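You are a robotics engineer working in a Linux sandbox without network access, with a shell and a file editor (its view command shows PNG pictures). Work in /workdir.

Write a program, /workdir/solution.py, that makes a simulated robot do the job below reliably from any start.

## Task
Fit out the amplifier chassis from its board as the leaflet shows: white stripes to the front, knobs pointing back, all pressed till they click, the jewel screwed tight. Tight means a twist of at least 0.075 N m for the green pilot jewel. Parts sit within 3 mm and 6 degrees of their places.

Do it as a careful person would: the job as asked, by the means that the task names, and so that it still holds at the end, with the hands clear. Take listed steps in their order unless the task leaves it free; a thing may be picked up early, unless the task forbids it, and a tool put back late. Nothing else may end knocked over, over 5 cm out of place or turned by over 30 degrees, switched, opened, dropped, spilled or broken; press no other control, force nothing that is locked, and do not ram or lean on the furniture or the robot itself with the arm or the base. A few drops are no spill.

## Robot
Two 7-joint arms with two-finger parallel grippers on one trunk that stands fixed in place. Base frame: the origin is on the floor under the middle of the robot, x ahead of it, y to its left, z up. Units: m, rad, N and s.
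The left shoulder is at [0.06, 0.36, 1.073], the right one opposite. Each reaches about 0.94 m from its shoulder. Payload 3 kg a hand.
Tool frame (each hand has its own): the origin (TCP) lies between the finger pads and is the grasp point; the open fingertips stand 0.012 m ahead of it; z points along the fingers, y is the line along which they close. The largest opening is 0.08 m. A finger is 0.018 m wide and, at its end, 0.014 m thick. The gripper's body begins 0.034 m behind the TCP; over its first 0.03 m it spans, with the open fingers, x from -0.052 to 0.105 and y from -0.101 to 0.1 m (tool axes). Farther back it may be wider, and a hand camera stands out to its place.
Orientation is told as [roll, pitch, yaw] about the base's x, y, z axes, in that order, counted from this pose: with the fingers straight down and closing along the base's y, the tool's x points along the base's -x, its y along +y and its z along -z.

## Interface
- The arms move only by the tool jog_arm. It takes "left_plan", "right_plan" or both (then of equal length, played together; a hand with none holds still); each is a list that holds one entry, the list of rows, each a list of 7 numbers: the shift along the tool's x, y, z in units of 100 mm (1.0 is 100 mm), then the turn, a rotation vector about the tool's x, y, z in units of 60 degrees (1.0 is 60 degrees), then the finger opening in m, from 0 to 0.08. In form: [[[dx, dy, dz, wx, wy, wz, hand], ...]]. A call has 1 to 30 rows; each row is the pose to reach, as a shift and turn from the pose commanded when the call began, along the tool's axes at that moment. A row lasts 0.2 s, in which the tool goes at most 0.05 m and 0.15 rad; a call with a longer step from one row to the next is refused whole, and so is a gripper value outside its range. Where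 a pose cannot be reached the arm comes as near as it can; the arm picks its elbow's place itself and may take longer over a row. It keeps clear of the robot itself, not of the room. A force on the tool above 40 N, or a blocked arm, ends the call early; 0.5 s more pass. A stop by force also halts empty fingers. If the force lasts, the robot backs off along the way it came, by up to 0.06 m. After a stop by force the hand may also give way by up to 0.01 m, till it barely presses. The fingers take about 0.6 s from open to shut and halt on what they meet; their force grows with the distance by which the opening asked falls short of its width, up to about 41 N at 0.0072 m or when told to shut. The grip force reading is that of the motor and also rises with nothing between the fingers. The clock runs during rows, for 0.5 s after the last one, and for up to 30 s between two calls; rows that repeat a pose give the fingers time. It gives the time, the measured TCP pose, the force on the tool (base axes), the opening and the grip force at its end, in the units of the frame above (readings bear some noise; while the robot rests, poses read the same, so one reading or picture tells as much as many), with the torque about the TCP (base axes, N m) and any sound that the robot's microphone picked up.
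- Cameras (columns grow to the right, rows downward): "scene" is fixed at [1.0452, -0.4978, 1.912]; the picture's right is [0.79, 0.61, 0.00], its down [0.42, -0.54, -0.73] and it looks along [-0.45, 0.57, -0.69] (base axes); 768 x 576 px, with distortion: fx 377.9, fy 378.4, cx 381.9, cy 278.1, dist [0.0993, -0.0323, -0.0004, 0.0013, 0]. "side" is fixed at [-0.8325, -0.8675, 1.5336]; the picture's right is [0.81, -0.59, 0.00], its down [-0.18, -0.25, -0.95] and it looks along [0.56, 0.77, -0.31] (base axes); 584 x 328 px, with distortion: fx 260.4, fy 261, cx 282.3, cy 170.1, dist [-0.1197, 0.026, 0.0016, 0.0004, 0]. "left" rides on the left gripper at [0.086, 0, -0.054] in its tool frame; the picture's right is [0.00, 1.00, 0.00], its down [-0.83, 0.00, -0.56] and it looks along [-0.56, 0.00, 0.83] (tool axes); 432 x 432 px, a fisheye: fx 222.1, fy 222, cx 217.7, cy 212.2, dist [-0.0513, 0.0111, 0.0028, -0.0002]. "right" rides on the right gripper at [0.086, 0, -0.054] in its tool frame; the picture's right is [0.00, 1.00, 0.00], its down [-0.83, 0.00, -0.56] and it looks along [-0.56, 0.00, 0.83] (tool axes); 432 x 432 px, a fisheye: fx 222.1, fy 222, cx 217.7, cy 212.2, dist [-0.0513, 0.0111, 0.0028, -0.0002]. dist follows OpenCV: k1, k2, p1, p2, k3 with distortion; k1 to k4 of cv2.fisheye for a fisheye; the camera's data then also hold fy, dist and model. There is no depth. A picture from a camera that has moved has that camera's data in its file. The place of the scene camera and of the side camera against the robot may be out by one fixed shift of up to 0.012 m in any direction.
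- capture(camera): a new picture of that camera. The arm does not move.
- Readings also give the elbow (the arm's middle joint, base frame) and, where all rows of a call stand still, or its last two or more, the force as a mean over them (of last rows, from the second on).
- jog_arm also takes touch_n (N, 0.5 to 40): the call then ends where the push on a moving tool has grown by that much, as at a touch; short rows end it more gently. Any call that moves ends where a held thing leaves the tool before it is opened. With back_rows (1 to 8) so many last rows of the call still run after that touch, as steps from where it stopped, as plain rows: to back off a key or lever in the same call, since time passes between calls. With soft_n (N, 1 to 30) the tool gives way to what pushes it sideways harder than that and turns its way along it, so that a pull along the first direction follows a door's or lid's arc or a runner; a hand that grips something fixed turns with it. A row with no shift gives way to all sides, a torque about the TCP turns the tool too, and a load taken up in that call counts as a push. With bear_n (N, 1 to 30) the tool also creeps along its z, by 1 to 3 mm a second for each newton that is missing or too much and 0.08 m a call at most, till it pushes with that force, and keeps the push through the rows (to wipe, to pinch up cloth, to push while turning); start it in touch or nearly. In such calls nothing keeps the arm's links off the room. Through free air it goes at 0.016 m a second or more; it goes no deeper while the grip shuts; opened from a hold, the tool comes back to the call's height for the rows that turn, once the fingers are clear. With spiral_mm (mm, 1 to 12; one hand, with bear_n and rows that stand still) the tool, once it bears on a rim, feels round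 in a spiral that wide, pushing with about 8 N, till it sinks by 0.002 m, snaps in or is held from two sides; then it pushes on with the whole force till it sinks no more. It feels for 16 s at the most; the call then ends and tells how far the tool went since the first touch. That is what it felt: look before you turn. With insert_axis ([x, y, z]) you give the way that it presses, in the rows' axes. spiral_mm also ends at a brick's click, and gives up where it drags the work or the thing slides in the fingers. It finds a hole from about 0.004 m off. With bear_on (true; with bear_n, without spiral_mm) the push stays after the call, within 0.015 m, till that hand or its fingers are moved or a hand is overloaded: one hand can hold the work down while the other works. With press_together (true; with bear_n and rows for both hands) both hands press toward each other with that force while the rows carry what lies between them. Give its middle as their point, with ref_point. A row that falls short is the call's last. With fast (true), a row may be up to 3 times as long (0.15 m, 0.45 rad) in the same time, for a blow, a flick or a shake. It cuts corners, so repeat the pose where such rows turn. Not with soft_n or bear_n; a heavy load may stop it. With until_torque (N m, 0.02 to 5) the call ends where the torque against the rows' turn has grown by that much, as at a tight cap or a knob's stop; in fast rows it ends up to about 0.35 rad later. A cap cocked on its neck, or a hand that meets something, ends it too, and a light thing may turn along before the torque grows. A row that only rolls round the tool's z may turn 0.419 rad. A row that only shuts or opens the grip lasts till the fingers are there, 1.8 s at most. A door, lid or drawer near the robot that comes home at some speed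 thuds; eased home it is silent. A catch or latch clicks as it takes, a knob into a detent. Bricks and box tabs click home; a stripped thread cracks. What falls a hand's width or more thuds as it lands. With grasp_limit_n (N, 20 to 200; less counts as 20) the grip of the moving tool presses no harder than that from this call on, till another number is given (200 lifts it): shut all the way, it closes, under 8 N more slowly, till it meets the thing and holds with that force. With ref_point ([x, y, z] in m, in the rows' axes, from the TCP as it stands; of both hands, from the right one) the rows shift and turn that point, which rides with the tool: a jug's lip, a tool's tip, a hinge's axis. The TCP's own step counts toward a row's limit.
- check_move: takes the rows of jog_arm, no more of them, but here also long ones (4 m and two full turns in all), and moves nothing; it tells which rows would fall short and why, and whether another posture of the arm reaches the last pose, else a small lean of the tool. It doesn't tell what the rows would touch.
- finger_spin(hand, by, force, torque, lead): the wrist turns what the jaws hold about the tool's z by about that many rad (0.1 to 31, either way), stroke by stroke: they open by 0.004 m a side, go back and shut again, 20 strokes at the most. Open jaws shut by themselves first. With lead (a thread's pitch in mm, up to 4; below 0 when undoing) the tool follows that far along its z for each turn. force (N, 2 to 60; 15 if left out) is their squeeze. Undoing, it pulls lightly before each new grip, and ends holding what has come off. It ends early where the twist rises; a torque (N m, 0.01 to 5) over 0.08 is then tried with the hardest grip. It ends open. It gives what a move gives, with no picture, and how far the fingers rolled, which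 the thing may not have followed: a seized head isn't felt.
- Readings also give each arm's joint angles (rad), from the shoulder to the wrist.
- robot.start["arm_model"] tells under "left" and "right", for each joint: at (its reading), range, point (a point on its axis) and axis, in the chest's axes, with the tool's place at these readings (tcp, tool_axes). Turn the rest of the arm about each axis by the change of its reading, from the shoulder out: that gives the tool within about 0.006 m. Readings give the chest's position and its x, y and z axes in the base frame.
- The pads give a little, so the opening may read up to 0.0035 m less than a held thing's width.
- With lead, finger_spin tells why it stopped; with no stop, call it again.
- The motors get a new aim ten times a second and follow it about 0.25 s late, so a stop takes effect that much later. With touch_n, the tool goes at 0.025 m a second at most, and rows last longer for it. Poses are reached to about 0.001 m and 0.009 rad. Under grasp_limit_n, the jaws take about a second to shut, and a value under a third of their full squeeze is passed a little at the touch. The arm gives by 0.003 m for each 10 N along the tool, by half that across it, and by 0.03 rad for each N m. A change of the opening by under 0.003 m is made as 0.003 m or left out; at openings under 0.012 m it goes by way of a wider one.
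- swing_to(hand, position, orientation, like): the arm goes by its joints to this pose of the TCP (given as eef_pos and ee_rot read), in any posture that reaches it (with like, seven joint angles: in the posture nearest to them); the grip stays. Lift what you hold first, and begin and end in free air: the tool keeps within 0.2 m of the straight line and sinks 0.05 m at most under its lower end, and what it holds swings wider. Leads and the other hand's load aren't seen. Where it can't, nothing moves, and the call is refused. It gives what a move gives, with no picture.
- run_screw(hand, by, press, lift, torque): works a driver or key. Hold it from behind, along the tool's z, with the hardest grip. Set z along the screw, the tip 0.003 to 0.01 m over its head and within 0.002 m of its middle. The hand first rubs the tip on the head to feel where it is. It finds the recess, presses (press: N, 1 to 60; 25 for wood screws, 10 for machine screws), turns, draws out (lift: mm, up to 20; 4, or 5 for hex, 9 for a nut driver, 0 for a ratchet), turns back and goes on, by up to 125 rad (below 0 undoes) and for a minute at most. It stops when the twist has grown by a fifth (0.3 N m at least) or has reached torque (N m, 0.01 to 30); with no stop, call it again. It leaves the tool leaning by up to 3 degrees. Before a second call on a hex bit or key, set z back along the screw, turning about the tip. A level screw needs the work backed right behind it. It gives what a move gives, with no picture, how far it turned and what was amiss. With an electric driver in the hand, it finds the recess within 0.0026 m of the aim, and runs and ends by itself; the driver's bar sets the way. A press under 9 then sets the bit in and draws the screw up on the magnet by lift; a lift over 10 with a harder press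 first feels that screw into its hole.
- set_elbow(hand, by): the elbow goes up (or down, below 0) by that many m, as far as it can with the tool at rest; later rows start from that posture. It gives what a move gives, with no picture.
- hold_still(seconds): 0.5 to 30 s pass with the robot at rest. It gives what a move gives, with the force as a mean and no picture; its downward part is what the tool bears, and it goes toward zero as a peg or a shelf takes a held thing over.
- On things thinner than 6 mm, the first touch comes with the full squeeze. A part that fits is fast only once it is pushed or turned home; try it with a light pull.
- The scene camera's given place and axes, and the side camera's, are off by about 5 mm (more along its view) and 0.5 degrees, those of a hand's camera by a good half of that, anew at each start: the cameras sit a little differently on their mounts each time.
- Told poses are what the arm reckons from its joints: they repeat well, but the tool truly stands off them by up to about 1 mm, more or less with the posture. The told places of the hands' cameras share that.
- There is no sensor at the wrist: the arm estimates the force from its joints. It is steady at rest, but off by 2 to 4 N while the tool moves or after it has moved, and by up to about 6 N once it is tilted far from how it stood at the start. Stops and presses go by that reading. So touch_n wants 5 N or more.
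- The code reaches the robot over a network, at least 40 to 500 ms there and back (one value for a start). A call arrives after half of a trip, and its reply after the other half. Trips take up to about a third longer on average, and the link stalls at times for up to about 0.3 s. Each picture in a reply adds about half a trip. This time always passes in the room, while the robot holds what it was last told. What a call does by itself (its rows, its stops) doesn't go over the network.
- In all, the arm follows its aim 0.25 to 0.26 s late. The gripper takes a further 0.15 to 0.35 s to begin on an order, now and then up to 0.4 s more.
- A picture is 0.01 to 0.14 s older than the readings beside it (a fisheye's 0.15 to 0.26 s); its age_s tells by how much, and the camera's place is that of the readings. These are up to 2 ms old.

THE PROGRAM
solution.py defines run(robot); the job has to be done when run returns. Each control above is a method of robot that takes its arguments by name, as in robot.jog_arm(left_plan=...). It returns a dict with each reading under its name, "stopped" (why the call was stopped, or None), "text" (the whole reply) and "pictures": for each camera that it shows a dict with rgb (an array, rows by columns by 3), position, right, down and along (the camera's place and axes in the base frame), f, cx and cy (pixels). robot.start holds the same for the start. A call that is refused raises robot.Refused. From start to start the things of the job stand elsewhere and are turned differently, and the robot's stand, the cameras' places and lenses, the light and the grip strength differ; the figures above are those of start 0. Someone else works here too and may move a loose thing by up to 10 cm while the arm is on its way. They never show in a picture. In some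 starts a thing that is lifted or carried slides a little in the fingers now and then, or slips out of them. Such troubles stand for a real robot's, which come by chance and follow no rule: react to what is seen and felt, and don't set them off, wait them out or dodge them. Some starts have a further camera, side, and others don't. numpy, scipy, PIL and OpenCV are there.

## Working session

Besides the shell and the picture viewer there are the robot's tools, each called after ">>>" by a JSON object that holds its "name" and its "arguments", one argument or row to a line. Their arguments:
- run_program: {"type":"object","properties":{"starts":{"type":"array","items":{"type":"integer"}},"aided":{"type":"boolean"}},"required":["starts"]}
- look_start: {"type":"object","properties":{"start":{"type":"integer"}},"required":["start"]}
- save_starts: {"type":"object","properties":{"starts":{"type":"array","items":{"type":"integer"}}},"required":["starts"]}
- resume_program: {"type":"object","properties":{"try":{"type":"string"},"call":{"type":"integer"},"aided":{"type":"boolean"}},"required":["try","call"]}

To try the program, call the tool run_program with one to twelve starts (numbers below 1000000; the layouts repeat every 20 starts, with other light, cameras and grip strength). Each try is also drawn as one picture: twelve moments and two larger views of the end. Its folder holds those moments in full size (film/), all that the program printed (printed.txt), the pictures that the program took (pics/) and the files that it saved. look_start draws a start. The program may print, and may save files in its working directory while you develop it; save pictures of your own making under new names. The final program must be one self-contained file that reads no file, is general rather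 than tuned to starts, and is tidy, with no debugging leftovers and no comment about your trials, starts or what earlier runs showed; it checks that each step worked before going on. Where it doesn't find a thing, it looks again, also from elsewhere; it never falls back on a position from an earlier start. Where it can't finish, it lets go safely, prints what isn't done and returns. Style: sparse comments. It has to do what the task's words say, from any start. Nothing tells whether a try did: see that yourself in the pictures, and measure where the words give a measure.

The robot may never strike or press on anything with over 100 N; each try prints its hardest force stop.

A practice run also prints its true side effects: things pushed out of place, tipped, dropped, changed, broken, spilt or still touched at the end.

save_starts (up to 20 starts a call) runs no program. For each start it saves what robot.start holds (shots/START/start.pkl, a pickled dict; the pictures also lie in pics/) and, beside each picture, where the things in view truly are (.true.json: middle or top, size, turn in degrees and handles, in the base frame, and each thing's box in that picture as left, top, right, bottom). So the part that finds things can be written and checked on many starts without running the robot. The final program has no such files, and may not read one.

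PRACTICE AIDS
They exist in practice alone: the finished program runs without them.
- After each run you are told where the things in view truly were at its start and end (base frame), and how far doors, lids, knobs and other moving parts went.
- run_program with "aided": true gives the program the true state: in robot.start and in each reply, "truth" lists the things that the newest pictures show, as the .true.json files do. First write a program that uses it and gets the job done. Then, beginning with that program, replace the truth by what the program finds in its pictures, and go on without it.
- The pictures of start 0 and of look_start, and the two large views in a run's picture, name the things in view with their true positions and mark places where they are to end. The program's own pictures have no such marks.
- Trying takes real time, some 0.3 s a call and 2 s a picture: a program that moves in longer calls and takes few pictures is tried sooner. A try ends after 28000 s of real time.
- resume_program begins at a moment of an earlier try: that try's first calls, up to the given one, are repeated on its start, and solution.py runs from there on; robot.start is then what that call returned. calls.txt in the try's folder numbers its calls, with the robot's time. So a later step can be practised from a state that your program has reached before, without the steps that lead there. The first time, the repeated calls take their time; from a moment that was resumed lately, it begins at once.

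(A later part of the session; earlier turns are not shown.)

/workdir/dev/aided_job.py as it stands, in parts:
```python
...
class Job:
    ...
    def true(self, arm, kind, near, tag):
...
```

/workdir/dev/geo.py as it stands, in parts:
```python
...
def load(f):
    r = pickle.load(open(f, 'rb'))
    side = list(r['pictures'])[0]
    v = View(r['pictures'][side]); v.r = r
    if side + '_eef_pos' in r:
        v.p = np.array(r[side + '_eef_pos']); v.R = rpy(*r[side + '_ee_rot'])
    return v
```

```bash
cd /workdir && cat dev/p2_arm.py && cat dev/aided_job.py
```

```text
# ---------------------------------------------------------------- the arms

class Trouble(Exception):
    pass


class Arm:
    """One arm. A pose is (position, yaw, tilt)."""

    def __init__(self, robot, side):
        self.robot, self.side = robot, side
        self.reply = robot.start
        self.opening = self.read('width')
        self.sounds = ''
        self.resync()

    def read(self, name):
        return self.reply[f'{self.side}_{name}']

    def measured(self):
        axes = Rotation.from_euler('xyz', self.read('ee_rot')).as_matrix() @ FINGERS_DOWN
        return np.array(self.read('eef_pos')), axes

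    def resync(self):
        self.position, self.axes = self.measured()

    def pose(self):
        yaw = np.arctan2(-self.axes[0, 1], self.axes[1, 1])
        return self.position.copy(), yaw, np.arcsin(self.axes[:, 2] @ yawed(yaw)[:, 0])

    def note(self, reply):
        self.reply = reply
        self.sounds += str(reply.get('heard') or '')

    def play(self, poses, **options):
        """Runs through (position, axes) poses, one a row; False if that ended early."""
        for first in range(0, len(poses), 30):
            part = poses[first:first + 30]
            rows = [[*(self.axes.T @ (p - self.position) * 10),
                     *Rotation.from_matrix(self.axes.T @ a).as_rotvec() / rad(60), self.opening] for p, a in part]
            self.note(self.robot.jog_arm(**{f'{self.side}_plan': [np.array(rows).tolist()]}, **options))
            stop = self.reply['stopped']
            if stop and "on the row's line" in stop:
                way = part[-1][0] - self.position
                self.position = self.position + way * ((self.measured()[0] - self.position) @ way) / (way @ way + 1e-12)
                return False
            self.position, self.axes = part[-1]
            if stop or 'bear_n' in options or 'out of reach' in self.reply['text']:
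                self.resync()
                return False
        return True

    def move(self, *stations, step=0.035, rest=1, **options):
        """Straight lines through the stations, with a pause at each corner."""
        poses, (p0, yaw0, tilt0) = [], self.pose()
        for p, yaw, tilt in stations:
            turn = np.hypot(yaw - yaw0, tilt - tilt0)
            count = int(np.ceil(max(np.linalg.norm(p - p0) / step, turn / 0.13)))
            for t in np.arange(1, count + 1) / max(count, 1):
                poses.append((p0 + t * (p - p0), tool_axes(yaw0 + t * (yaw - yaw0), tilt0 + t * (tilt - tilt0))))
            poses += [(np.array(p), tool_axes(yaw, tilt))] * rest
            p0, yaw0, tilt0 = p, yaw, tilt
        return self.play(poses, **options)

    def settle(self, tolerance=0.0008):
        """In free air: takes out what is left between the pose asked for and the one measured."""
        goal = self.position, self.axes
        for _ in range(2):
            position, axes = self.measured()
            if np.linalg.norm(position - goal[0]) < tolerance and Rotation.from_matrix(axes.T @ goal[1]).magnitude() < 0.008:
                break
            self.resync()
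            self.play([goal] * 2)

    def shift(self, by, step=0.015, rest=1, **options):
        count = max(1, int(np.ceil(np.linalg.norm(by) / step)))
        poses = [(self.position + np.array(by) * k / count, self.axes) for k in range(1, count + 1)]
        return self.play(poses + poses[-1:] * rest, **options)

    def jaws(self, opening):
        self.opening = opening
        self.play([(self.position, self.axes)])
        return self.read('width')

    def bear(self, force, rows=3, **options):
        down = (self.axes.T @ -UP).tolist()
        self.play([(self.position, self.axes)] * rows, bear_n=force, insert_axis=down, **options)

import pickle
NAMES = {JEWEL: 'green pilot jewel', KNOB: 'oxblood pointer knob', POWER: 'tall power valve', RECTIFIER: 'brown-based rectifier valve',
         CAN: 'blue filter can', PREAMP: 'small preamp valve', SHIELD: 'valve shield'}
YAWS, TILTS = rad(np.arange(-90, 91, 10)), rad(np.arange(0, 31, 5))
STD = ('time', 'left_', 'right_', 'chest', 'left joints', 'right joints', 'stops so far')
def log(a, tag):
    r = a.reply; s = a.side
    extra = [l[:110] for l in r['text'].split('\n') if not l.startswith(STD)]
    print(f"  {tag}: t={r['time']} p={r[s+'_eef_pos']} F={r[s+'_wrist_force']} w={r[s+'_width']}", *extra)


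class Job:
    def __init__(self, robot):
        self.robot = robot
        self.arms = {s: Arm(robot, s) for s in ('left', 'right')}
        self.chassis = Frame(np.array([0.765, 0.05, 0.943]), 0)
        self.leaflet = Frame(np.array([0.737, 0.646, 0.88]), rad(-1))
        self.loose, self.fitted, self.cups = [], [], []
        self.n = 0
        for t in robot.start['truth']:
            for k, n in NAMES.items():
                if t['name'] == n:
                    self.loose.append(self.part_of(k, t))

    def part_of(self, k, t):
        return Part(k, np.array([*t['centre'][:2], t['foot_top_z'][1] - k.height]), wrap(rad(t['yaw'] + 90)))

    def true(self, arm, kind, near, tag):
        r = self.robot.capture(camera=arm.side); self.n += 1
        pickle.dump({**arm.reply, **r, 'tag': tag, 'kind': kind.name}, open(f'v{self.n:03d}.pkl', 'wb'))
        ts = [t for t in r['truth'] if t['name'] == NAMES[kind]]
        t = min(ts, key=lambda t: np.linalg.norm(np.array(t['centre']) - near - UP * kind.height / 2))
        p = self.part_of(kind, t)
        d = (p.seat - near) * 1000
        print(f"    true {tag} #{self.n}: off {d.round(1)} yaw {t['yaw']} tilt {t['tilt']}", '!!!!' if np.abs(d).max() > 2.5 or t['tilt'] > 2 else '')
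        return p

    def obstacles(self, *without):
        c = self.chassis
        found = [block(c, (0, 0), DECK, 0)] + [block(c, *t) for t in TRANSFORMERS]
        found += [post(c.at(p), 0.017, c.origin[2] + OCTAL_TOP) for p in OCTALS]
        found += [post(c.at(p), 0.0125, c.origin[2] + NOVAL_TOP) for p in NOVALS]
        found += [post(c.at(p), 0.004, c.origin[2] + 0.014) for p in SHAFTS]
        found.append(block(self.leaflet, (0, 0), (LEAFLET[0] / 2, LEAFLET[1] / 2), LEAFLET[2] / 2, LEAFLET[2] / LEAFLET[0]))
        return found + [body(p) for p in self.loose + self.fitted if p not in without]

    def room(self, arm, part, seat, turn=0.0):
        """Clearance of the hand round the part at that seat, by tilt and by yaw."""
        kind = part.kind
        tcp = seat + UP * kind.grip
        inside = [p for p in self.fitted if np.linalg.norm((p.seat - seat)[:2]) < 0.005]
        obstacles = self.obstacles(part, *inside)
        points = hand_points(2 * kind.waist + 0.014)
        table = np.full((len(TILTS), len(YAWS)), -1.0)
        for i, tilt in enumerate(TILTS):
            for j, yaw in enumerate(YAWS):
                axes = tool_axes(yaw + turn, tilt)
                if min(reach_margin(arm.side, tcp + UP * rise, axes) for rise in (0, 0.075)) > 0.008:
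                    table[i, j] = min(clearance(tcp + points @ axes.T, obstacles) , 0.03)
        return table

    def plan(self, arm, part, seat, turn, max_tilt=1.0):
        """(clearance, yaw to take, yaw to put, tilt); turn None leaves the part's turn free."""
        take = self.room(arm, part, part.seat)
        put = self.room(arm, part, seat, 0.0 if turn is None else wrap(turn - part.turn))
        ease = lambda t: np.minimum(t, 0.012) - 0.001 * np.abs(YAWS) - 0.004 * TILTS[:, None] - (TILTS[:, None] > max_tilt)
        if turn is None:
            js, ks = ease(take).argmax(1), ease(put).argmax(1)
            i = np.minimum(ease(take).max(1), ease(put).max(1)).argmax()
            return min(take[i, js[i]], put[i, ks[i]]), YAWS[js[i]], YAWS[ks[i]], TILTS[i]
        both = np.minimum(take, put)
        i, j = np.unravel_index(ease(both).argmax(), both.shape)
        return both[i, j], YAWS[j], YAWS[j] + wrap(turn - part.turn), TILTS[i]

    def travel(self, arm, target, yaw, tilt, held=None):
        p0, yaw0, tilt0 = arm.pose()
        obstacles = self.obstacles(held)
        points = hand_points(max(arm.opening, arm.read('width')))
        ts = np.linspace(0, 1, 15)
        cloud = []
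        for t in ts:
            c = points @ tool_axes(yaw0 + t * (yaw - yaw0), tilt0 + t * (tilt - tilt0)).T
            if held:
                r = held.kind.radius
                c = np.vstack([c, box_shell((-r, r), (-r, r), (0, 0)) - UP * (held.kind.grip + held.kind.pins)])
            cloud.append(c + (p0 + t * (target - p0)) * [1, 1, 0])
        cloud = np.vstack(cloud)
        z = max(p0[2], target[2])
        while clearance(cloud + UP * z, obstacles) < 0.008 and z < 1.3:
            z += 0.01
        a, b = np.array([*p0[:2], z]), np.array([*target[:2], z])
        m = min(reach_margin(arm.side, a, tool_axes(yaw0, tilt0)), reach_margin(arm.side, b, tool_axes(yaw, tilt)))
        while reach_margin(arm.side, b, tool_axes(yaw, tilt)) < 0.005 and b[2] > target[2]: b = b - UP * 0.005
        ok = arm.move(*[s for s, d in (((a, yaw0, tilt0), a - p0), ((b, yaw, tilt), b - target), ((target, yaw, tilt), UP)) if np.linalg.norm(d) > 0.001], rest=2, step=0.04)
        if ok: arm.settle()
        if not ok: print('  TRAVEL', ok, m, z, a, b); log(arm, 'travel')

    def park(self, arm):
        s = 1 if arm.side == 'left' else -1
        self.travel(arm, np.array([0.55, 0.3 * s, 1.12]), 0, 0)

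    def use(self, arm):
        other = self.arms['left' if arm.side == 'right' else 'right']
        if other.position[0] > 0.56 or abs(other.position[1]) < 0.29: self.park(other)

    def shift_part(self, arm, part, seat, turn, how, max_tilt=1.0):
        kind = part.kind
        self.use(arm)
        for _ in range(3):
            room, yaw, yaw2, tilt = self.plan(arm, part, seat, turn, max_tilt)
            print(kind.name, arm.side, part.seat, '->', seat, 'room', round(room * 1000, 1), np.degrees([yaw, yaw2, tilt]).round())
            arm.opening = 2 * kind.waist + 0.014
            self.travel(arm, part.seat + UP * (kind.height + 0.035), yaw, tilt)
            now = self.true(arm, kind, part.seat, 'hover')
            moved = np.linalg.norm(now.seat - part.seat) > 0.004
            part.seat, part.turn = now.seat, now.turn
            if not moved: break
        tcp = part.seat + UP * kind.grip
        if not arm.move((tcp, yaw, tilt), step=0.012): log(arm, 'DESCENT')
        arm.jaws(0.0); log(arm, 'grip')
        if kind.cup: self.cups.append((kind, part.seat.copy()))
        arm.shift(UP * (kind.pins + 0.012), step=0.006); log(arm, 'lift')
        self.true(arm, kind, arm.measured()[0] - UP * kind.grip, 'lifted')
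        above = seat + UP * (kind.grip + kind.travel + 0.006 + (0.045 if kind is SHIELD else 0))
        self.travel(arm, above, yaw2, tilt, part)
        self.true(arm, kind, arm.measured()[0] - UP * kind.grip, 'over')
        arm.sounds = ''
        goal = seat + UP * kind.grip
        if kind is SHIELD: arm.move((goal + UP * 0.014, yaw2, tilt), step=0.005, rest=0, touch_n=6)
        arm.move((goal - UP * 0.003, yaw2, tilt), step=0.004, rest=0, touch_n=6); log(arm, f'touch {(arm.measured()[0][2]-goal[2])*1000:.1f}')
        if how == 'press':
            if arm.measured()[0][2] - goal[2] > kind.travel - 0.0025:
                arm.bear(30, spiral_mm=4); log(arm, f'spiral {(arm.measured()[0]-goal).round(4)}')
            if 'snap' not in arm.sounds:
                arm.bear(30, 8); log(arm, f'press {(arm.measured()[0]-goal).round(4)}')
            if 'snap' not in arm.sounds:
                arm.shift(-UP * 0.02, step=0.002, touch_n=38); log(arm, f'HARD {(arm.measured()[0]-goal).round(4)}')
            if 'snap' not in arm.sounds: print('  NOSNAP !!!!')
        elif how == 'screw' or (how == 'cup' and arm.measured()[0][2] - goal[2] > 0.003):
            arm.bear(8, spiral_mm=3); log(arm, f'bear {(arm.measured()[0]-goal).round(4)}')
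        if how == 'screw':
            for _ in range(5):
                arm.note(self.robot.finger_spin(hand=arm.side, by=12, force=15, torque=0.105, lead=0.75)); arm.resync(); log(arm, 'spin')
                if 'rose' in arm.reply['text']: break
        arm.jaws(2 * kind.waist + 0.014); log(arm, 'open')
        arm.shift(UP * (kind.height - kind.grip + 0.03))
        now = self.true(arm, kind, seat, 'done')
        if np.linalg.norm(now.seat - seat) < 0.02: part.seat, part.turn = now.seat, now.turn
        else: part.seat = seat

    def run(self):
        left, right = self.arms['left'], self.arms['right']
        right.move((np.array([0.55, -0.3, 1.18]), 0, 0))
        for arm, views in ((left, [(0.62, 0.25, 1.18, 0, 0), (0.77, 0.31, 1.06, 0, 0), (0.76, 0.30, 1.06, 50, 0), (0.76, 0.16, 1.06, 60, 0), (0.76, 0.13, 1.06, 0, 0), (0.78, 0.10, 1.06, -60, 10)]),
                           (right, [(0.62, -0.2, 1.18, 0, 0), (0.76, -0.05, 1.05, 60, 10), (0.76, -0.04, 1.05, 0, 5), (0.74, -0.08, 1.05, -60, 0), (0.79, -0.227, 1.03, 0, 0), (0.78, -0.227, 1.03, 45, 0)])):
            self.use(arm)
            for k, (x, y, z, yaw, tilt) in enumerate(views):
                arm.move((np.array([x, y, z]), rad(yaw), rad(tilt)), rest=2, step=0.045)
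                r = self.robot.capture(camera=arm.side)
                pickle.dump({**arm.reply, **r}, open(f's_{arm.side}{k}.pkl', 'wb'))
        for kind, xy, h in STEPS:
            seat = self.chassis.at(xy, h)
            part = min((p for p in self.loose if p.kind is kind), key=lambda p: abs(p.seat[1] - 0.05))
            arm = left if part.seat[1] > 0 else right
            turn = 0.0 if kind.keyed else None
            if kind is JEWEL:
                self.shift_part(right, part, self.chassis.at((-0.065, 0.005)), None, 'set')
                self.shift_part(left, part, seat, None, 'screw', 0.0)
            else:
                if kind is POWER and part.seat[1] > 0.33:
                    self.shift_part(left, part, self.cups[0][1], rad(-25), 'cup')
                self.shift_part(arm, part, seat, turn, 'press')
            self.loose.remove(part); self.fitted.append(part)
        self.park(right)


def run(robot):
    Job(robot).run()
```

```bash
cd /workdir && cat dev/geo.py && cat dev/mont.py
```

```text
import pickle, numpy as np, cv2
from scipy.spatial.transform import Rotation as Rot
from PIL import Image
DOWN = np.diag([-1.0, 1.0, -1.0])
def rpy(r=0, p=0, y=0):
    return Rot.from_euler('xyz', [r, p, y]).as_matrix() @ DOWN
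class View:
    def __init__(s, pic):
        s.pic = pic; s.rgb = pic['rgb']
        s.c = np.array(pic['position'], float)
        A = np.array([pic['right'], pic['down'], pic['along']], float)
        u, _, vt = np.linalg.svd(A); s.A = u @ vt
        s.f = np.array([pic['f'], pic.get('fy', pic['f'])]); s.o = np.array([pic['cx'], pic['cy']])
        s.k = np.array(pic['dist']); s.fish = pic['model'] == 'fisheye'
    def proj(s, P):
        q = (np.asarray(P, float) - s.c) @ s.A.T
        if s.fish:
            r = np.hypot(q[..., 0], q[..., 1]) + 1e-12
            t = np.arctan2(r, q[..., 2]); t2 = t * t; k = s.k
            d = t * (1 + t2 * (k[0] + t2 * (k[1] + t2 * (k[2] + t2 * k[3]))))
            return q[..., :2] * (d / r)[..., None] * s.f + s.o
        x, y = q[..., 0] / q[..., 2], q[..., 1] / q[..., 2]; r2 = x * x + y * y; k = s.k
        g = 1 + r2 * (k[0] + r2 * (k[1] + r2 * k[4]))
        return np.stack([x * g + 2 * k[2] * x * y + k[3] * (r2 + 2 * x * x), y * g + k[2] * (r2 + 2 * y * y) + 2 * k[3] * x * y], -1) * s.f + s.o
    def ray(s, uv):
        m = (np.asarray(uv, float) - s.o) / s.f
        d = np.linalg.norm(m, axis=-1) + 1e-12; t = d.copy(); k = s.k
        for _ in range(8):
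            t2 = t * t; t = d / (1 + t2 * (k[0] + t2 * (k[1] + t2 * (k[2] + t2 * k[3]))))
        q = np.concatenate([m * (np.sin(t) / d)[..., None], np.cos(t)[..., None]], -1)
        return q @ s.A
    def ortho(s, x0, x1, y0, y1, z, res=0.0005):
        xs = np.arange(x1, x0, -res); ys = np.arange(y1, y0, -res)
        X, Y = np.meshgrid(xs, ys, indexing='ij')
        uv = s.proj(np.stack([X, Y, np.full_like(X, z)], -1)).astype(np.float32)
        return cv2.remap(s.rgb, uv[..., 0], uv[..., 1], cv2.INTER_CUBIC)
def load(f):
    r = pickle.load(open(f, 'rb'))
    side = list(r['pictures'])[0]
    v = View(r['pictures'][side]); v.r = r
    if side + '_eef_pos' in r:
        v.p = np.array(r[side + '_eef_pos']); v.R = rpy(*r[side + '_ee_rot'])
    return v
import sys,pickle,numpy as np
from PIL import Image
def load(f):
    if f.endswith('.pkl'):
        r=pickle.load(open(f,'rb')); return Image.fromarray(list(r['pictures'].values())[0]['rgb'])
    return Image.open(f).convert('RGB')
def mont(ims,cols,out='/tmp/m.png'):
    w=max(i.size[0] for i in ims);h=max(i.size[1] for i in ims)
    rows=(len(ims)+cols-1)//cols
    M=Image.new('RGB',(w*cols,h*rows))
    for k,i in enumerate(ims): M.paste(i,((k%cols)*w,(k//cols)*h))
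    M.save(out)
if __name__=='__main__':
    # scale cols rot crop files
    sc=float(sys.argv[1]);cols=int(sys.argv[2]);rot=int(sys.argv[3]);crop=eval(sys.argv[4])
    ims=[]
    for f in sys.argv[5:]:
        i=load(f)
        if crop: i=i.crop(crop)
        i=i.resize((int(i.size[0]*sc),int(i.size[1]*sc)),Image.BICUBIC)
        if rot: i=i.rotate(rot)
        ims.append(i)
    mont(ims,cols)
```

```bash
cd /workdir && ls runs/012_start1 | head -90 | tr '\n' ' '; echo; grep -n "power\|rectifier" -A14 runs/012_start1/printed.txt | cut -c1-260 | head -90
```

```text
calls.txt film film.png pics printed.txt s_left0.pkl s_left1.pkl s_left2.pkl s_left3.pkl s_left4.pkl s_left5.pkl s_right0.pkl s_right1.pkl s_right2.pkl s_right3.pkl s_right4.pkl s_right5.pkl solution.py v001.pkl v002.pkl v003.pkl v004.pkl v005.pkl v006.pkl v007.pkl v008.pkl v009.pkl v010.pkl v011.pkl v012.pkl v013.pkl v014.pkl v015.pkl v016.pkl v017.pkl v018.pkl v019.pkl v020.pkl v021.pkl v022.pkl v023.pkl v024.pkl v025.pkl v026.pkl v027.pkl v028.pkl v029.pkl v030.pkl v031.pkl v032.pkl v033.pkl v034.pkl v035.pkl v036.pkl v037.pkl v038.pkl v039.pkl v040.pkl v041.pkl v042.pkl v043.pkl v044.pkl v045.pkl v046.pkl v047.pkl v048.pkl v049.pkl v050.pkl v051.pkl v052.pkl v053.pkl v054.pkl v055.pkl v056.pkl v057.pkl v058.pkl v059.pkl v060.pkl 
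43:power valve left [0.825 0.29  0.909] -> [0.817 0.09  0.957] room 12.2 [-50. -65.  20.]
44-    true hover #17: off [0. 0. 0.] yaw -75.0 tilt 0 
45-  grip: t=162.6 p=[0.8255, 0.2901, 0.9792] F=[2.5, 1.2, -0.6] w=0.0297
46-  lift: t=164.5 p=[0.8255, 0.29, 1.0044] F=[2.4, 1.8, -0.9] w=0.0297
47-    true lifted #18: off [-0.5  0.  -0.4] yaw -75.0 tilt 0 
48-    true over #19: off [-0.4  0.1 -0.4] yaw -89.0 tilt 1 
49-  touch 12.7: t=172.6 p=[0.8172, 0.0898, 1.0397] F=[2.2, 2.8, 0.4] w=0.0296 stopped in row 4 (left hand): the force on the tool changed by as much as was asked; the commanded pose now li
50-  spiral [-0.0016  0.0008  0.    ]: t=176.9 p=[0.8154, 0.0908, 1.027] F=[1.9, 1.9, 0.9] w=0.0296 the left tool went since the first touch: [-0.0012, 0.0006, -0.0127] heard: snap stopped in row 3 (left hand): it sank and bears again, or is held from two side
51-  open: t=178.1 p=[0.8161, 0.0905, 1.0259] F=[2.5, 2.5, -0.4] w=0.0436
52-    true done #20: off [-2.  0.  0.] yaw -89.0 tilt 0 
53:power valve left [0.825 0.365 0.909] -> [0.825 0.29  0.909] room 12.2 [70. 65.  0.]
54-    true hover #21: off [0. 0. 0.] yaw -110.0 tilt 0 
55-  grip: t=190.7 p=[0.8248, 0.3642, 0.9791] F=[0.8, 0.0, 0.1] w=0.0316
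56-  lift: t=192.6 p=[0.8249, 0.3641, 1.0038] F=[0.3, 0.1, -0.9] w=0.0316
57-    true lifted #22: off [0.1 0.9 0.2] yaw -110.0 tilt 0 
58-    true over #23: off [-0.1  0.9  0.2] yaw -115.0 tilt 0 
59-  touch 0.1: t=199.2 p=[0.8251, 0.2899, 0.9791] F=[1.6, 0.2, 1.0] w=0.0316 stopped in row 6 (left hand): the force on the tool changed by as much as was asked; the commanded pose now li
60-  open: t=200.3 p=[0.8251, 0.29, 0.9792] F=[1.7, 0.3, 0.8] w=0.0436
61-    true done #24: off [0. 0. 0.] yaw -115.0 tilt 0 
62:power valve left [0.825 0.29  0.909] -> [0.817 0.02  0.957] room 7.7 [-70. -45.  20.]
63-    true hover #25: off [0. 0. 0.] yaw -115.0 tilt 0 
64-  grip: t=211.5 p=[0.825, 0.2899, 0.9789] F=[3.4, 1.9, 1.1] w=0.0316
65-  lift: t=213.3 p=[0.8248, 0.2898, 1.0039] F=[4.4, -0.1, -1.3] w=0.0316
66-    true lifted #26: off [-0.8  0.2  0.1] yaw -115.0 tilt 0 
67-    true over #27: off [-0.9 -0.1  0.4] yaw -90.0 tilt 0 
68-  touch 12.4: t=220.9 p=[0.8168, 0.0198, 1.0394] F=[3.9, -0.1, 1.2] w=0.0316 stopped in row 5 (left hand): the force on the tool changed by as much as was asked; the commanded pose now li
69-  spiral [-0.0009 -0.0002 -0.0005]: t=225.1 p=[0.8161, 0.0198, 1.0265] F=[0.0, 1.1, 3.2] w=0.0316 the left tool went since the first touch: [-0.0005, 0.0, -0.0127] heard: snap stopped in row 3 (left hand): it sank and bears again, or is held from two sides;
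70-  open: t=226.3 p=[0.8162, 0.0197, 1.0255] F=[2.8, 0.3, 1.1] w=0.0436
71-    true done #28: off [-2. -0.  0.] yaw -90.0 tilt 1 
72:rectifier left [0.75  0.29  0.909] -> [0.747 0.125 0.957] room 14.2 [-30.  -0.   5.]
73-    true hover #29: off [0. 0. 0.] yaw -120.0 tilt 0 
74-  grip: t=237.6 p=[0.7493, 0.2896, 0.9589] F=[1.4, 2.5, -1.8] w=0.029
75-  lift: t=239.4 p=[0.7494, 0.2894, 0.9838] F=[2.7, 2.1, -0.4] w=0.029
76-    true lifted #30: off [ 0.6 -0.4  1.2] yaw -120.0 tilt 1 
77-    true over #31: off [0.1 0.2 0.4] yaw -91.0 tilt 1 
78-  touch 5.1: t=247.2 p=[0.7474, 0.1252, 1.0121] F=[1.7, 0.3, -2.4] w=0.029 stopped in row 6 (left hand): the force on the tool changed by as much as was asked; the commanded pose now li
79-  press [ 0.0001  0.0009 -0.0014]: t=249.4 p=[0.7471, 0.1259, 1.0056] F=[-7.3, 5.8, 30.1] w=0.029 heard: snap
80-  open: t=251.5 p=[0.7472, 0.1259, 1.0057] F=[1.2, 0.8, -0.9] w=0.042
81-    true done #32: off [ 0.  0. -0.] yaw -91.0 tilt 0 
82-filter can left [0.75  0.365 0.909] -> [0.747 0.195 0.957] room 7.1 [60. 35.  0.]
83-    true hover #33: off [0. 0. 0.] yaw -65.0 tilt 0 
84-  grip: t=262.1 p=[0.7502, 0.3646, 0.9592] F=[2.3, 1.5, -1.4] w=0.0344
85-  lift: t=263.9 p=[0.75, 0.3646, 0.9838] F=[0.9, 0.3, -1.6] w=0.0344
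86-    true lifted #34: off [0.  0.4 0.2] yaw -65.0 tilt 0 
```

View /workdir/start0/pics/000_scene.png

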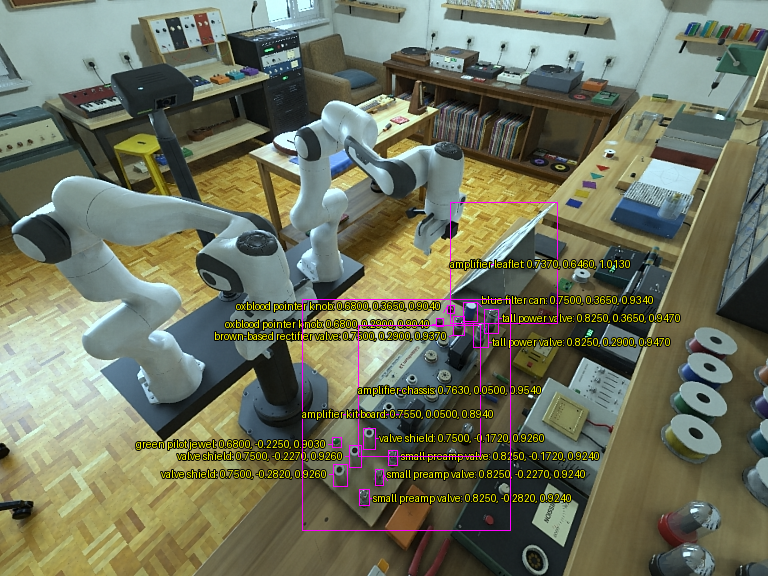

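```bash
cd /workdir && cat > /tmp/trace.py <<'E'
import pickle,glob,sys,numpy as np
for d in sys.argv[1:]:
    print('==',d); last={}
    for f in sorted(glob.glob(d+'/v*.pkl')):
        r=pickle.load(open(f,'rb'))
        for t in r['truth']:
            c=np.array(t['centre'])
            if not(0.68<c[0]<0.85 and -0.11<c[1]<0.22): continue
            if c[2]>0.998 and 'power' in t['name']: continue
            key=(t['name'],round(c[0]/0.02),round((c[1]+0.002)/0.03))
            val=(tuple(np.round(c,3)),t.get('yaw'),t.get('tilt'))
            if key in last and last[key]!=val:
                a=last[key]
                if abs(np.array(a[0])-val[0]).max()>0.0015 or abs(a[1]-val[1])>1.5 or abs((a[2] or 0)-(val[2] or 0))>1.5:
                    if t['name'].split()[-1] not in r['kind'] or r['tag']!='done':
                        print(f[-8:],r['tag'],r['kind'],'|',t['name'],[float(x) for x in a[0]],a[1:],'->',[float(x) for x in val[0]],val[1:])
            last[key]=val
E
python3 /tmp/trace.py runs/012_start1 runs/012_start3 runs/012_start4 runs/012_start2 runs/010_start0; python3 - <<'E'
import json,glob
for s in (0,7,13,19):
    f=glob.glob(f'/workdir/shots/{s}/**/*scene*.true.json',recursive=True)[0]
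    d=json.load(open(f))
    d=d if isinstance(d,list) else d.get('things',d)
    print(s,[(t['name'][:12],t['centre'],t['yaw']) for t in d if any(k in t['name'] for k in ('chassis','jewel','leaflet'))])
E
```

```text
== runs/012_start1
v006.pkl lifted jewel | green pilot jewel [0.699, 0.055, 0.951] (-110.0, 0) -> [0.7, 0.054, 0.964] (-110.0, 0)
v013.pkl hover knob | green pilot jewel [0.697, 0.16, 0.957] (139.0, 0) -> [0.696, 0.161, 0.957] (176.0, 0)
v027.pkl over power valve | tall power valve [0.815, 0.09, 0.995] (-89.0, 0) -> [0.815, 0.091, 0.996] (-101.0, 1)
v032.pkl done rectifier | brown-based rectifier valve [0.747, 0.126, 1.005] (-91.0, 1) -> [0.747, 0.125, 0.985] (-91.0, 0)
v033.pkl hover filter can | brown-based rectifier valve [0.747, 0.125, 0.985] (-91.0, 0) -> [0.749, 0.126, 0.987] (-98.0, 4)
v052.pkl done shield | small preamp valve [0.748, 0.028, 0.976] (-144.0, 7) -> [0.748, 0.026, 0.976] (-143.0, 3)
v056.pkl done shield | small preamp valve [0.747, -0.03, 0.975] (-11.0, 0) -> [0.747, -0.029, 0.975] (-8.0, 2)
== runs/012_start3
v006.pkl lifted jewel | green pilot jewel [0.701, 0.056, 0.951] (-110.0, 0) -> [0.701, 0.056, 0.963] (-110.0, 0)
v032.pkl done rectifier | brown-based rectifier valve [0.746, 0.125, 1.004] (-91.0, 0) -> [0.748, 0.125, 0.985] (-91.0, 0)
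v053.pkl hover shield | valve shield [0.748, 0.025, 0.976] (-110.0, 0) -> [0.749, 0.023, 0.978] (-61.0, 6)
== runs/012_start4
v006.pkl lifted jewel | green pilot jewel [0.7, 0.055, 0.951] (-110.0, 0) -> [0.7, 0.055, 0.964] (-110.0, 0)
v013.pkl hover knob | green pilot jewel [0.699, 0.16, 0.956] (98.0, 0) -> [0.698, 0.161, 0.956] (125.0, 0)
v027.pkl over power valve | tall power valve [0.816, 0.09, 0.995] (-90.0, 0) -> [0.816, 0.09, 0.996] (-98.0, 0)
v032.pkl done rectifier | brown-based rectifier valve [0.746, 0.125, 1.004] (-90.0, 0) -> [0.748, 0.126, 0.985] (-90.0, 0)
v060.pkl done shield | small preamp valve [0.746, -0.084, 0.975] (-50.0, 1) -> [0.746, -0.085, 0.975] (-50.0, 3)
== runs/012_start2
v006.pkl lifted jewel | green pilot jewel [0.7, 0.055, 0.951] (-110.0, 0) -> [0.7, 0.055, 0.964] (-110.0, 0)
v013.pkl hover knob | oxblood pointer knob [0.698, 0.0, 0.954] (-91.0, 0) -> [0.695, 0.003, 0.954] (-91.0, 0)
v013.pkl hover knob | amplifier chassis [0.764, 0.05, 0.954] (-90.0, 0) -> [0.761, 0.053, 0.954] (-90.0, 0)
v013.pkl hover knob | amplifier kit board [0.756, 0.05, 0.894] (-90.0, 0) -> [0.754, 0.052, 0.894] (-90.0, 0)
v014.pkl lifted knob | green pilot jewel [0.695, 0.163, 0.957] (-146.0, 0) -> [0.695, 0.163, 0.956] (43.0, 0)
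v032.pkl done rectifier | brown-based rectifier valve [0.747, 0.125, 1.003] (-90.0, 0) -> [0.746, 0.127, 0.985] (-90.0, 1)
v052.pkl done shield | small preamp valve [0.745, 0.028, 0.975] (-140.0, 0) -> [0.745, 0.026, 0.975] (-140.0, 3)
v056.pkl done shield | small preamp valve [0.745, -0.027, 0.975] (-11.0, 0) -> [0.745, -0.028, 0.975] (-11.0, 2)
== runs/010_start0
v006.pkl lifted jewel | green pilot jewel [0.7, 0.055, 0.951] (-110.0, 0) -> [0.7, 0.054, 0.963] (-110.0, 0)
v032.pkl done rectifier | brown-based rectifier valve [0.747, 0.124, 1.003] (-90.0, 0) -> [0.746, 0.125, 0.989] (-91.0, 2)
0 [('green pilot ', [0.68, -0.225, 0.903], -90.0), ('amplifier ch', [0.763, 0.05, 0.954], -90.0), ('amplifier le', [0.737, 0.646, 1.013], -91.0)]
7 [('green pilot ', [0.68, -0.225, 0.903], -90.0), ('amplifier ch', [0.763, 0.05, 0.954], -90.0)]
13 [('green pilot ', [0.68, -0.225, 0.903], -90.0), ('amplifier ch', [0.763, 0.05, 0.954], -90.0)]
19 [('green pilot ', [0.68, -0.225, 0.903], -90.0), ('amplifier ch', [0.763, 0.05, 0.954], -90.0)]
```

```bash
cd /workdir && head -c 1500 runs/012_start1/calls.txt; echo; grep -n "knob" -A9 runs/012_start2/printed.txt | cut -c1-300 | head -40; sed -n 60,100p runs/012_start2/calls.txt | cut -c1-250
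```

```text
1 1.6 s jog_arm
2 3.3 s jog_arm
3 3.4 s capture
4 5.5 s jog_arm
5 5.7 s capture
6 8.2 s jog_arm
7 8.3 s capture
8 10.2 s jog_arm
9 10.3 s capture
10 13.3 s jog_arm
11 13.4 s capture
12 16.3 s jog_arm
13 16.4 s capture
14 20.2 s jog_arm
15 21.2 s jog_arm
16 22.9 s jog_arm
17 23.0 s capture
18 25.9 s jog_arm
19 26.0 s capture
20 28.9 s jog_arm
21 29.1 s capture
22 32.0 s jog_arm
23 32.2 s capture
24 35.1 s jog_arm
25 35.3 s capture
26 37.8 s jog_arm
27 37.9 s capture
28 41.1 s jog_arm
29 41.2 s capture
30 42.9 s jog_arm
31 44.2 s jog_arm
32 45.4 s jog_arm
33 45.5 s capture
34 49.7 s jog_arm
35 49.8 s capture
36 51.8 s jog_arm
37 53.0 s jog_arm
38 54.5 s jog_arm
39 54.6 s capture
40 58.9 s jog_arm
41 63.0 s jog_arm
42 64.1 s jog_arm
43 64.2 s capture
44 65.9 s jog_arm
45 67.2 s jog_arm
46 68.4 s jog_arm
47 68.5 s capture
48 70.9 s jog_arm
49 71.0 s capture
50 72.7 s jog_arm
51 77.7 s jog_arm
52 92.5 s finger_spin
53 103.8 s finger_spin
54 105.2 s jog_arm
55 106.6 s jog_arm
56 106.7 s capture
57 109.9 s jog_arm
58 110.0 s capture
59 111.8 s jog_arm
60 113.0 s jog_arm
61 114.2 s jog_arm
62 114.4 s capture
63 118.5 s jog_arm
64 118.7 s capture
65 120.8 s jog_arm
66 123.1 s jog_arm
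67 125.0 s jog_arm
68 126.4 s jog_arm
69 126.5 s capture
70 130.9 s jog_arm
71 131.9 s jog_arm
72 132.0 s capture
73 133.8 s jog_arm
74 134.8 s jog_arm
75 136.0 s jog_arm
76 136.2 s capture
77 140.9 s jog_arm
78 142.0 s jog_arm
79 143.0 s jog_arm
80 143.1 s capture
81 145.2 s jog_arm
82 147.4 s jog_arm
83
22:knob left [0.68  0.29  0.895] -> [0.697 0.    0.945] room 5.1 [-20. -60.  10.]
23-    true hover #9: off [1. 0. 0.] yaw -50.0 tilt 0 
24-  grip: t=157.3 p=[0.6813, 0.2891, 0.9113] F=[-0.5, 0.6, -0.1] w=0.0208
25-  lift: t=158.5 p=[0.6813, 0.2893, 0.9229] F=[-0.4, -1.2, -2.3] w=0.0208
26-    true lifted #10: off [-0.3 -0.3  0.6] yaw -51.0 tilt 0 
27-    true over #11: off [-0.4  0.4  0.4] yaw -90.0 tilt 0 
28-  touch 1.2: t=165.4 p=[0.6977, -0.0002, 0.9627] F=[-1.3, 0.5, 0.4] w=0.0208 stopped in row 6 (left hand): the force on the tool changed by as much as was asked; the commanded pose now li
29-  press [ 0.001  -0.0003 -0.0026]: t=167.6 p=[0.698, -0.0003, 0.9589] F=[-7.9, 5.1, 27.7] w=0.0211 heard: snap
30-  open: t=169.6 p=[0.698, -0.0003, 0.9589] F=[-1.5, 0.6, 0.2] w=0.036
31-    true done #12: off [1. 0. 0.] yaw -91.0 tilt 0 
32:knob left [0.68  0.365 0.895] -> [ 0.697 -0.06   0.945] room 5.1 [20. 45. 10.]
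33-  TRAVEL False 0.09645610398965976 0.9904 [ 6.980e-01 -3.000e-04  9.904e-01] [0.68   0.365  0.9904]
34-  travel: t=173.0 p=[0.694, 0.1414, 0.979] F=[-1.9, 1.6, 0.1] w=0.0357 stopped in row 7 (left hand): the force on the tool passed its limit at 42 N (the readings are from after the 
35-    true hover #13: off [-1.  2.  0.] yaw -115.0 tilt 0 
36-  DESCENT: t=175.0 p=[0.6811, 0.1838, 0.9658] F=[-5.1, -2.7, 0.0] w=0.0428 stopped in row 7 (left hand): the force on the tool passed its limit at 44 N (the readings are from after the 
37-  grip: t=176.7 p=[0.6818, 0.1861, 0.9653] F=[-2.5, 0.6, -1.3] w=0.0
38-  lift: t=177.8 p=[0.6825, 0.1855, 0.9771] F=[0.2, 0.9, -2.6] w=0.0
39-    true lifted #14: off [  12.5 -182.5  -15.6] yaw -91.0 tilt 0 !!!!
40-    true over #15: off [ -2.3  62.9 -18. ] yaw -91.0 tilt 0 !!!!
41-  touch 8.5: t=184.5 p=[0.6968, -0.0603, 0.97] F=[-0.4, 0.6, 0.3] w=0.0 stopped in row 5 (left hand): the force on the tool changed by as much as was asked; the commanded pose now li
60 157.3 s jog_arm
61 158.5 s jog_arm
62 158.5 s capture
63 162.5 s jog_arm
64 163.5 s jog_arm
65 163.5 s capture
66 165.4 s jog_arm
67 167.6 s jog_arm
68 169.6 s jog_arm
69 170.9 s jog_arm
70 171.0 s capture
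71 173.0 s jog_arm
72 173.0 s capture
73 175.0 s jog_arm
74 176.7 s jog_arm
75 177.8 s jog_arm
76 177.9 s capture
77 181.9 s jog_arm
78 182.8 s jog_arm
79 182.9 s capture
80 184.5 s jog_arm
81 186.7 s jog_arm
82 187.9 s jog_arm
83 189.2 s jog_arm
84 190.6 s jog_arm
85 190.6 s capture
86 195.8 s jog_arm
87 196.8 s jog_arm
88 196.8 s capture
89 198.6 s jog_arm
90 200.3 s jog_arm
91 202.0 s jog_arm
92 202.1 s capture
93 206.1 s jog_arm
94 207.1 s jog_arm
95 207.1 s capture
96 208.6 s jog_arm
97 214.4 s jog_arm
98 216.0 s jog_arm
99 217.5 s jog_arm
100 217.6 s capture
```

```bash
cd /workdir && grep -h "true lifted\|true over\|TRAVEL\|travel" runs/012_start3/printed.txt | cut -c1-330; sed -n '/power valve left \[0.825 0.29  0.909\] -> \[0.817 0.02/,+12p' runs/012_start3/printed.txt | cut -c1-400; tail -30 runs/012_start3/printed.txt | cut -c1-200 | tail -5
```

```text
    true lifted #2: off [ 1.1 -0.3  0.1] yaw -90.0 tilt 0 
    true over #3: off [0.7 0.5 0.1] yaw -110.0 tilt 0 
    true lifted #6: off [ 0.  -0.2  0.3] yaw -110.0 tilt 0 
    true over #7: off [ 0.1 -0.6  0.3] yaw -110.0 tilt 0 
    true lifted #10: off [-0.2 -0.3 -0.5] yaw -51.0 tilt 0 
    true over #11: off [-0.1  0.1 -0.5] yaw -91.0 tilt 0 
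    true lifted #14: off [ 0.4 -0.5 -0.5] yaw -115.0 tilt 0 
    true over #15: off [0.6 0.3 0.3] yaw -90.0 tilt 0 
    true lifted #18: off [-0.7 -0.6 -0.3] yaw -74.0 tilt 0 
    true over #19: off [-0.6  0.  -0.3] yaw -89.0 tilt 0 
    true lifted #22: off [ 0.3 -0.1  0.4] yaw -110.0 tilt 0 
    true over #23: off [ 0.4 -0.5  0.2] yaw -115.0 tilt 1 
    true lifted #26: off [ 0.1 -0.3 -0.1] yaw -115.0 tilt 0 
  TRAVEL False 0.0010871402628512827 1.1360000000000001 [0.827 0.289 1.136] [0.817 0.02  1.121]
  travel: t=209.4 p=[0.8272, 0.2891, 1.1056] F=[1.1, -0.9, -1.5] w=0.0 stopped in row 4 (left hand): the held thing left the tool; the commanded pose is now the measured one
    true over #27: off [  66.8   20.9 -185.6] yaw -53.0 tilt 104 !!!!
    true lifted #30: off [-0.6 -0.3 -0.2] yaw -120.0 tilt 0 
    true over #31: off [-0.7 -0.2  0.6] yaw -91.0 tilt 0 
    true lifted #34: off [ 0.2  0.  -0.1] yaw -65.0 tilt 0 
    true over #35: off [ 0.  -0.8  0.5] yaw -90.0 tilt 1 
    true lifted #38: off [ 0.6 -0.4 -0.6] yaw -90.0 tilt 0 
    true over #39: off [ 0.5  0.1 -0.2] yaw -141.0 tilt 0 
    true lifted #42: off [ 0.2 -0.1 -0.5] yaw -91.0 tilt 0 
    true over #43: off [ 0.1  0.  -0.2] yaw -11.0 tilt 0 
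    true lifted #46: off [ 0.3  0.3 -0.7] yaw -90.0 tilt 0 
    true over #47: off [ 0.  -0.7 -0.3] yaw -50.0 tilt 0 
    true lifted #50: off [ 0.1 -0.1 -0.3] yaw -90.0 tilt 1 
    true over #51: off [0.4 0.1 0.2] yaw -110.0 tilt 1 
    true lifted #54: off [ 0.1 -0.1 -0.1] yaw -90.0 tilt 0 
    true over #55: off [ 0.2  0.1 -0.3] yaw -10.0 tilt 0 
    true lifted #58: off [-0.3  0.  -0.1] yaw -90.0 tilt 0 
    true over #59: off [-0.5 -0.8  0. ] yaw -50.0 tilt 0 
    true over #59: off [-0.5 -0.8  0. ] yaw -50.0 tilt 0 
  touch 10.1: t=437.5 p=[0.7473, -0.0852, 1.0071] F=[0.0, 0.1, -0.2] w=0.0285 stopped in row 4 (right hand): the force on the tool changed by as much as was asked; the commanded pose now l
  spiral [0.0008 0.001  0.0004]: t=441.7 p=[0.7478, -0.084, 0.9974] F=[-5.0, -0.7, 2.7] w=0.0285 the right tool went since the first touch: [0.0005, 0.0012, -0.0099] heard: snap stopped in row 3 (righ
  open: t=443.1 p=[0.7477, -0.084, 0.9973] F=[-1.7, 0.5, 0.3] w=0.0425
    true done #60: off [ 0.  0. -0.] yaw -51.0 tilt 0 
```

View /workdir/runs/012_start3/film.png

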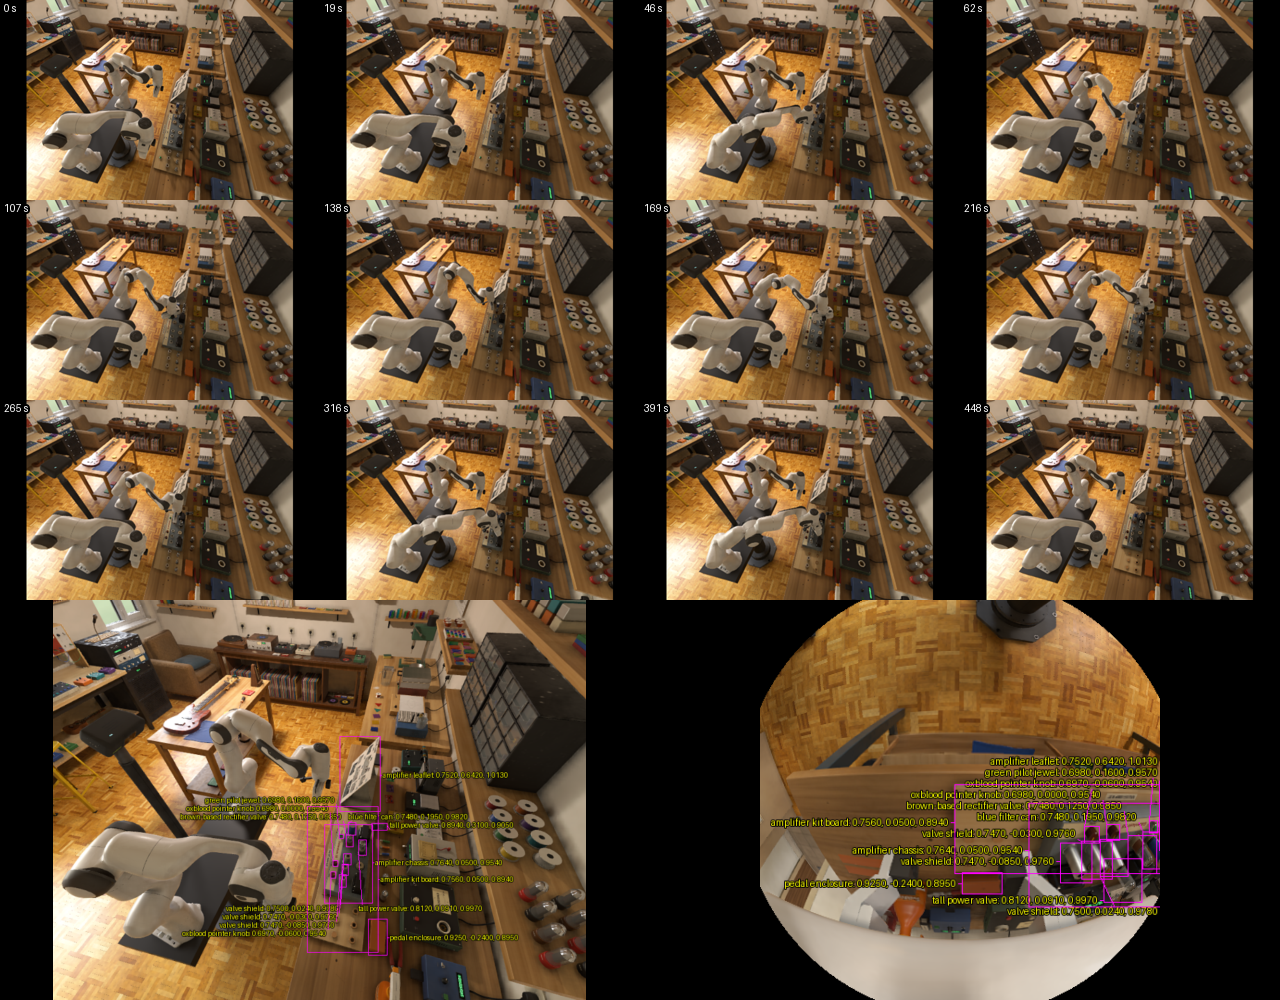

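```bash
cd /workdir && python3 - <<'E'
import pickle,glob
for d in ['runs/012_start3','runs/012_start1']:
  last=None
  for f in sorted(glob.glob(d+'/s_*.pkl'))+sorted(glob.glob(d+'/v*.pkl')):
    r=pickle.load(open(f,'rb'))
    for t in r['truth']:
        if 'leaflet' in t['name']:
            v=(t['centre'],t['yaw'])
            if v!=last: print(f,r.get('tag'),r.get('kind'),v)
            last=v
E
python3 dev/mont.py 1 3 180 None runs/012_start1/s_left{0,1,2,3,4,5}.pkl runs/012_start1/s_right{0,1,2,3,4,5}.pkl
```

```text
runs/012_start3/v013.pkl hover knob ([0.752, 0.642, 1.013], -93.0)
runs/012_start1/v013.pkl hover knob ([0.751, 0.64, 1.013], -93.0)
```

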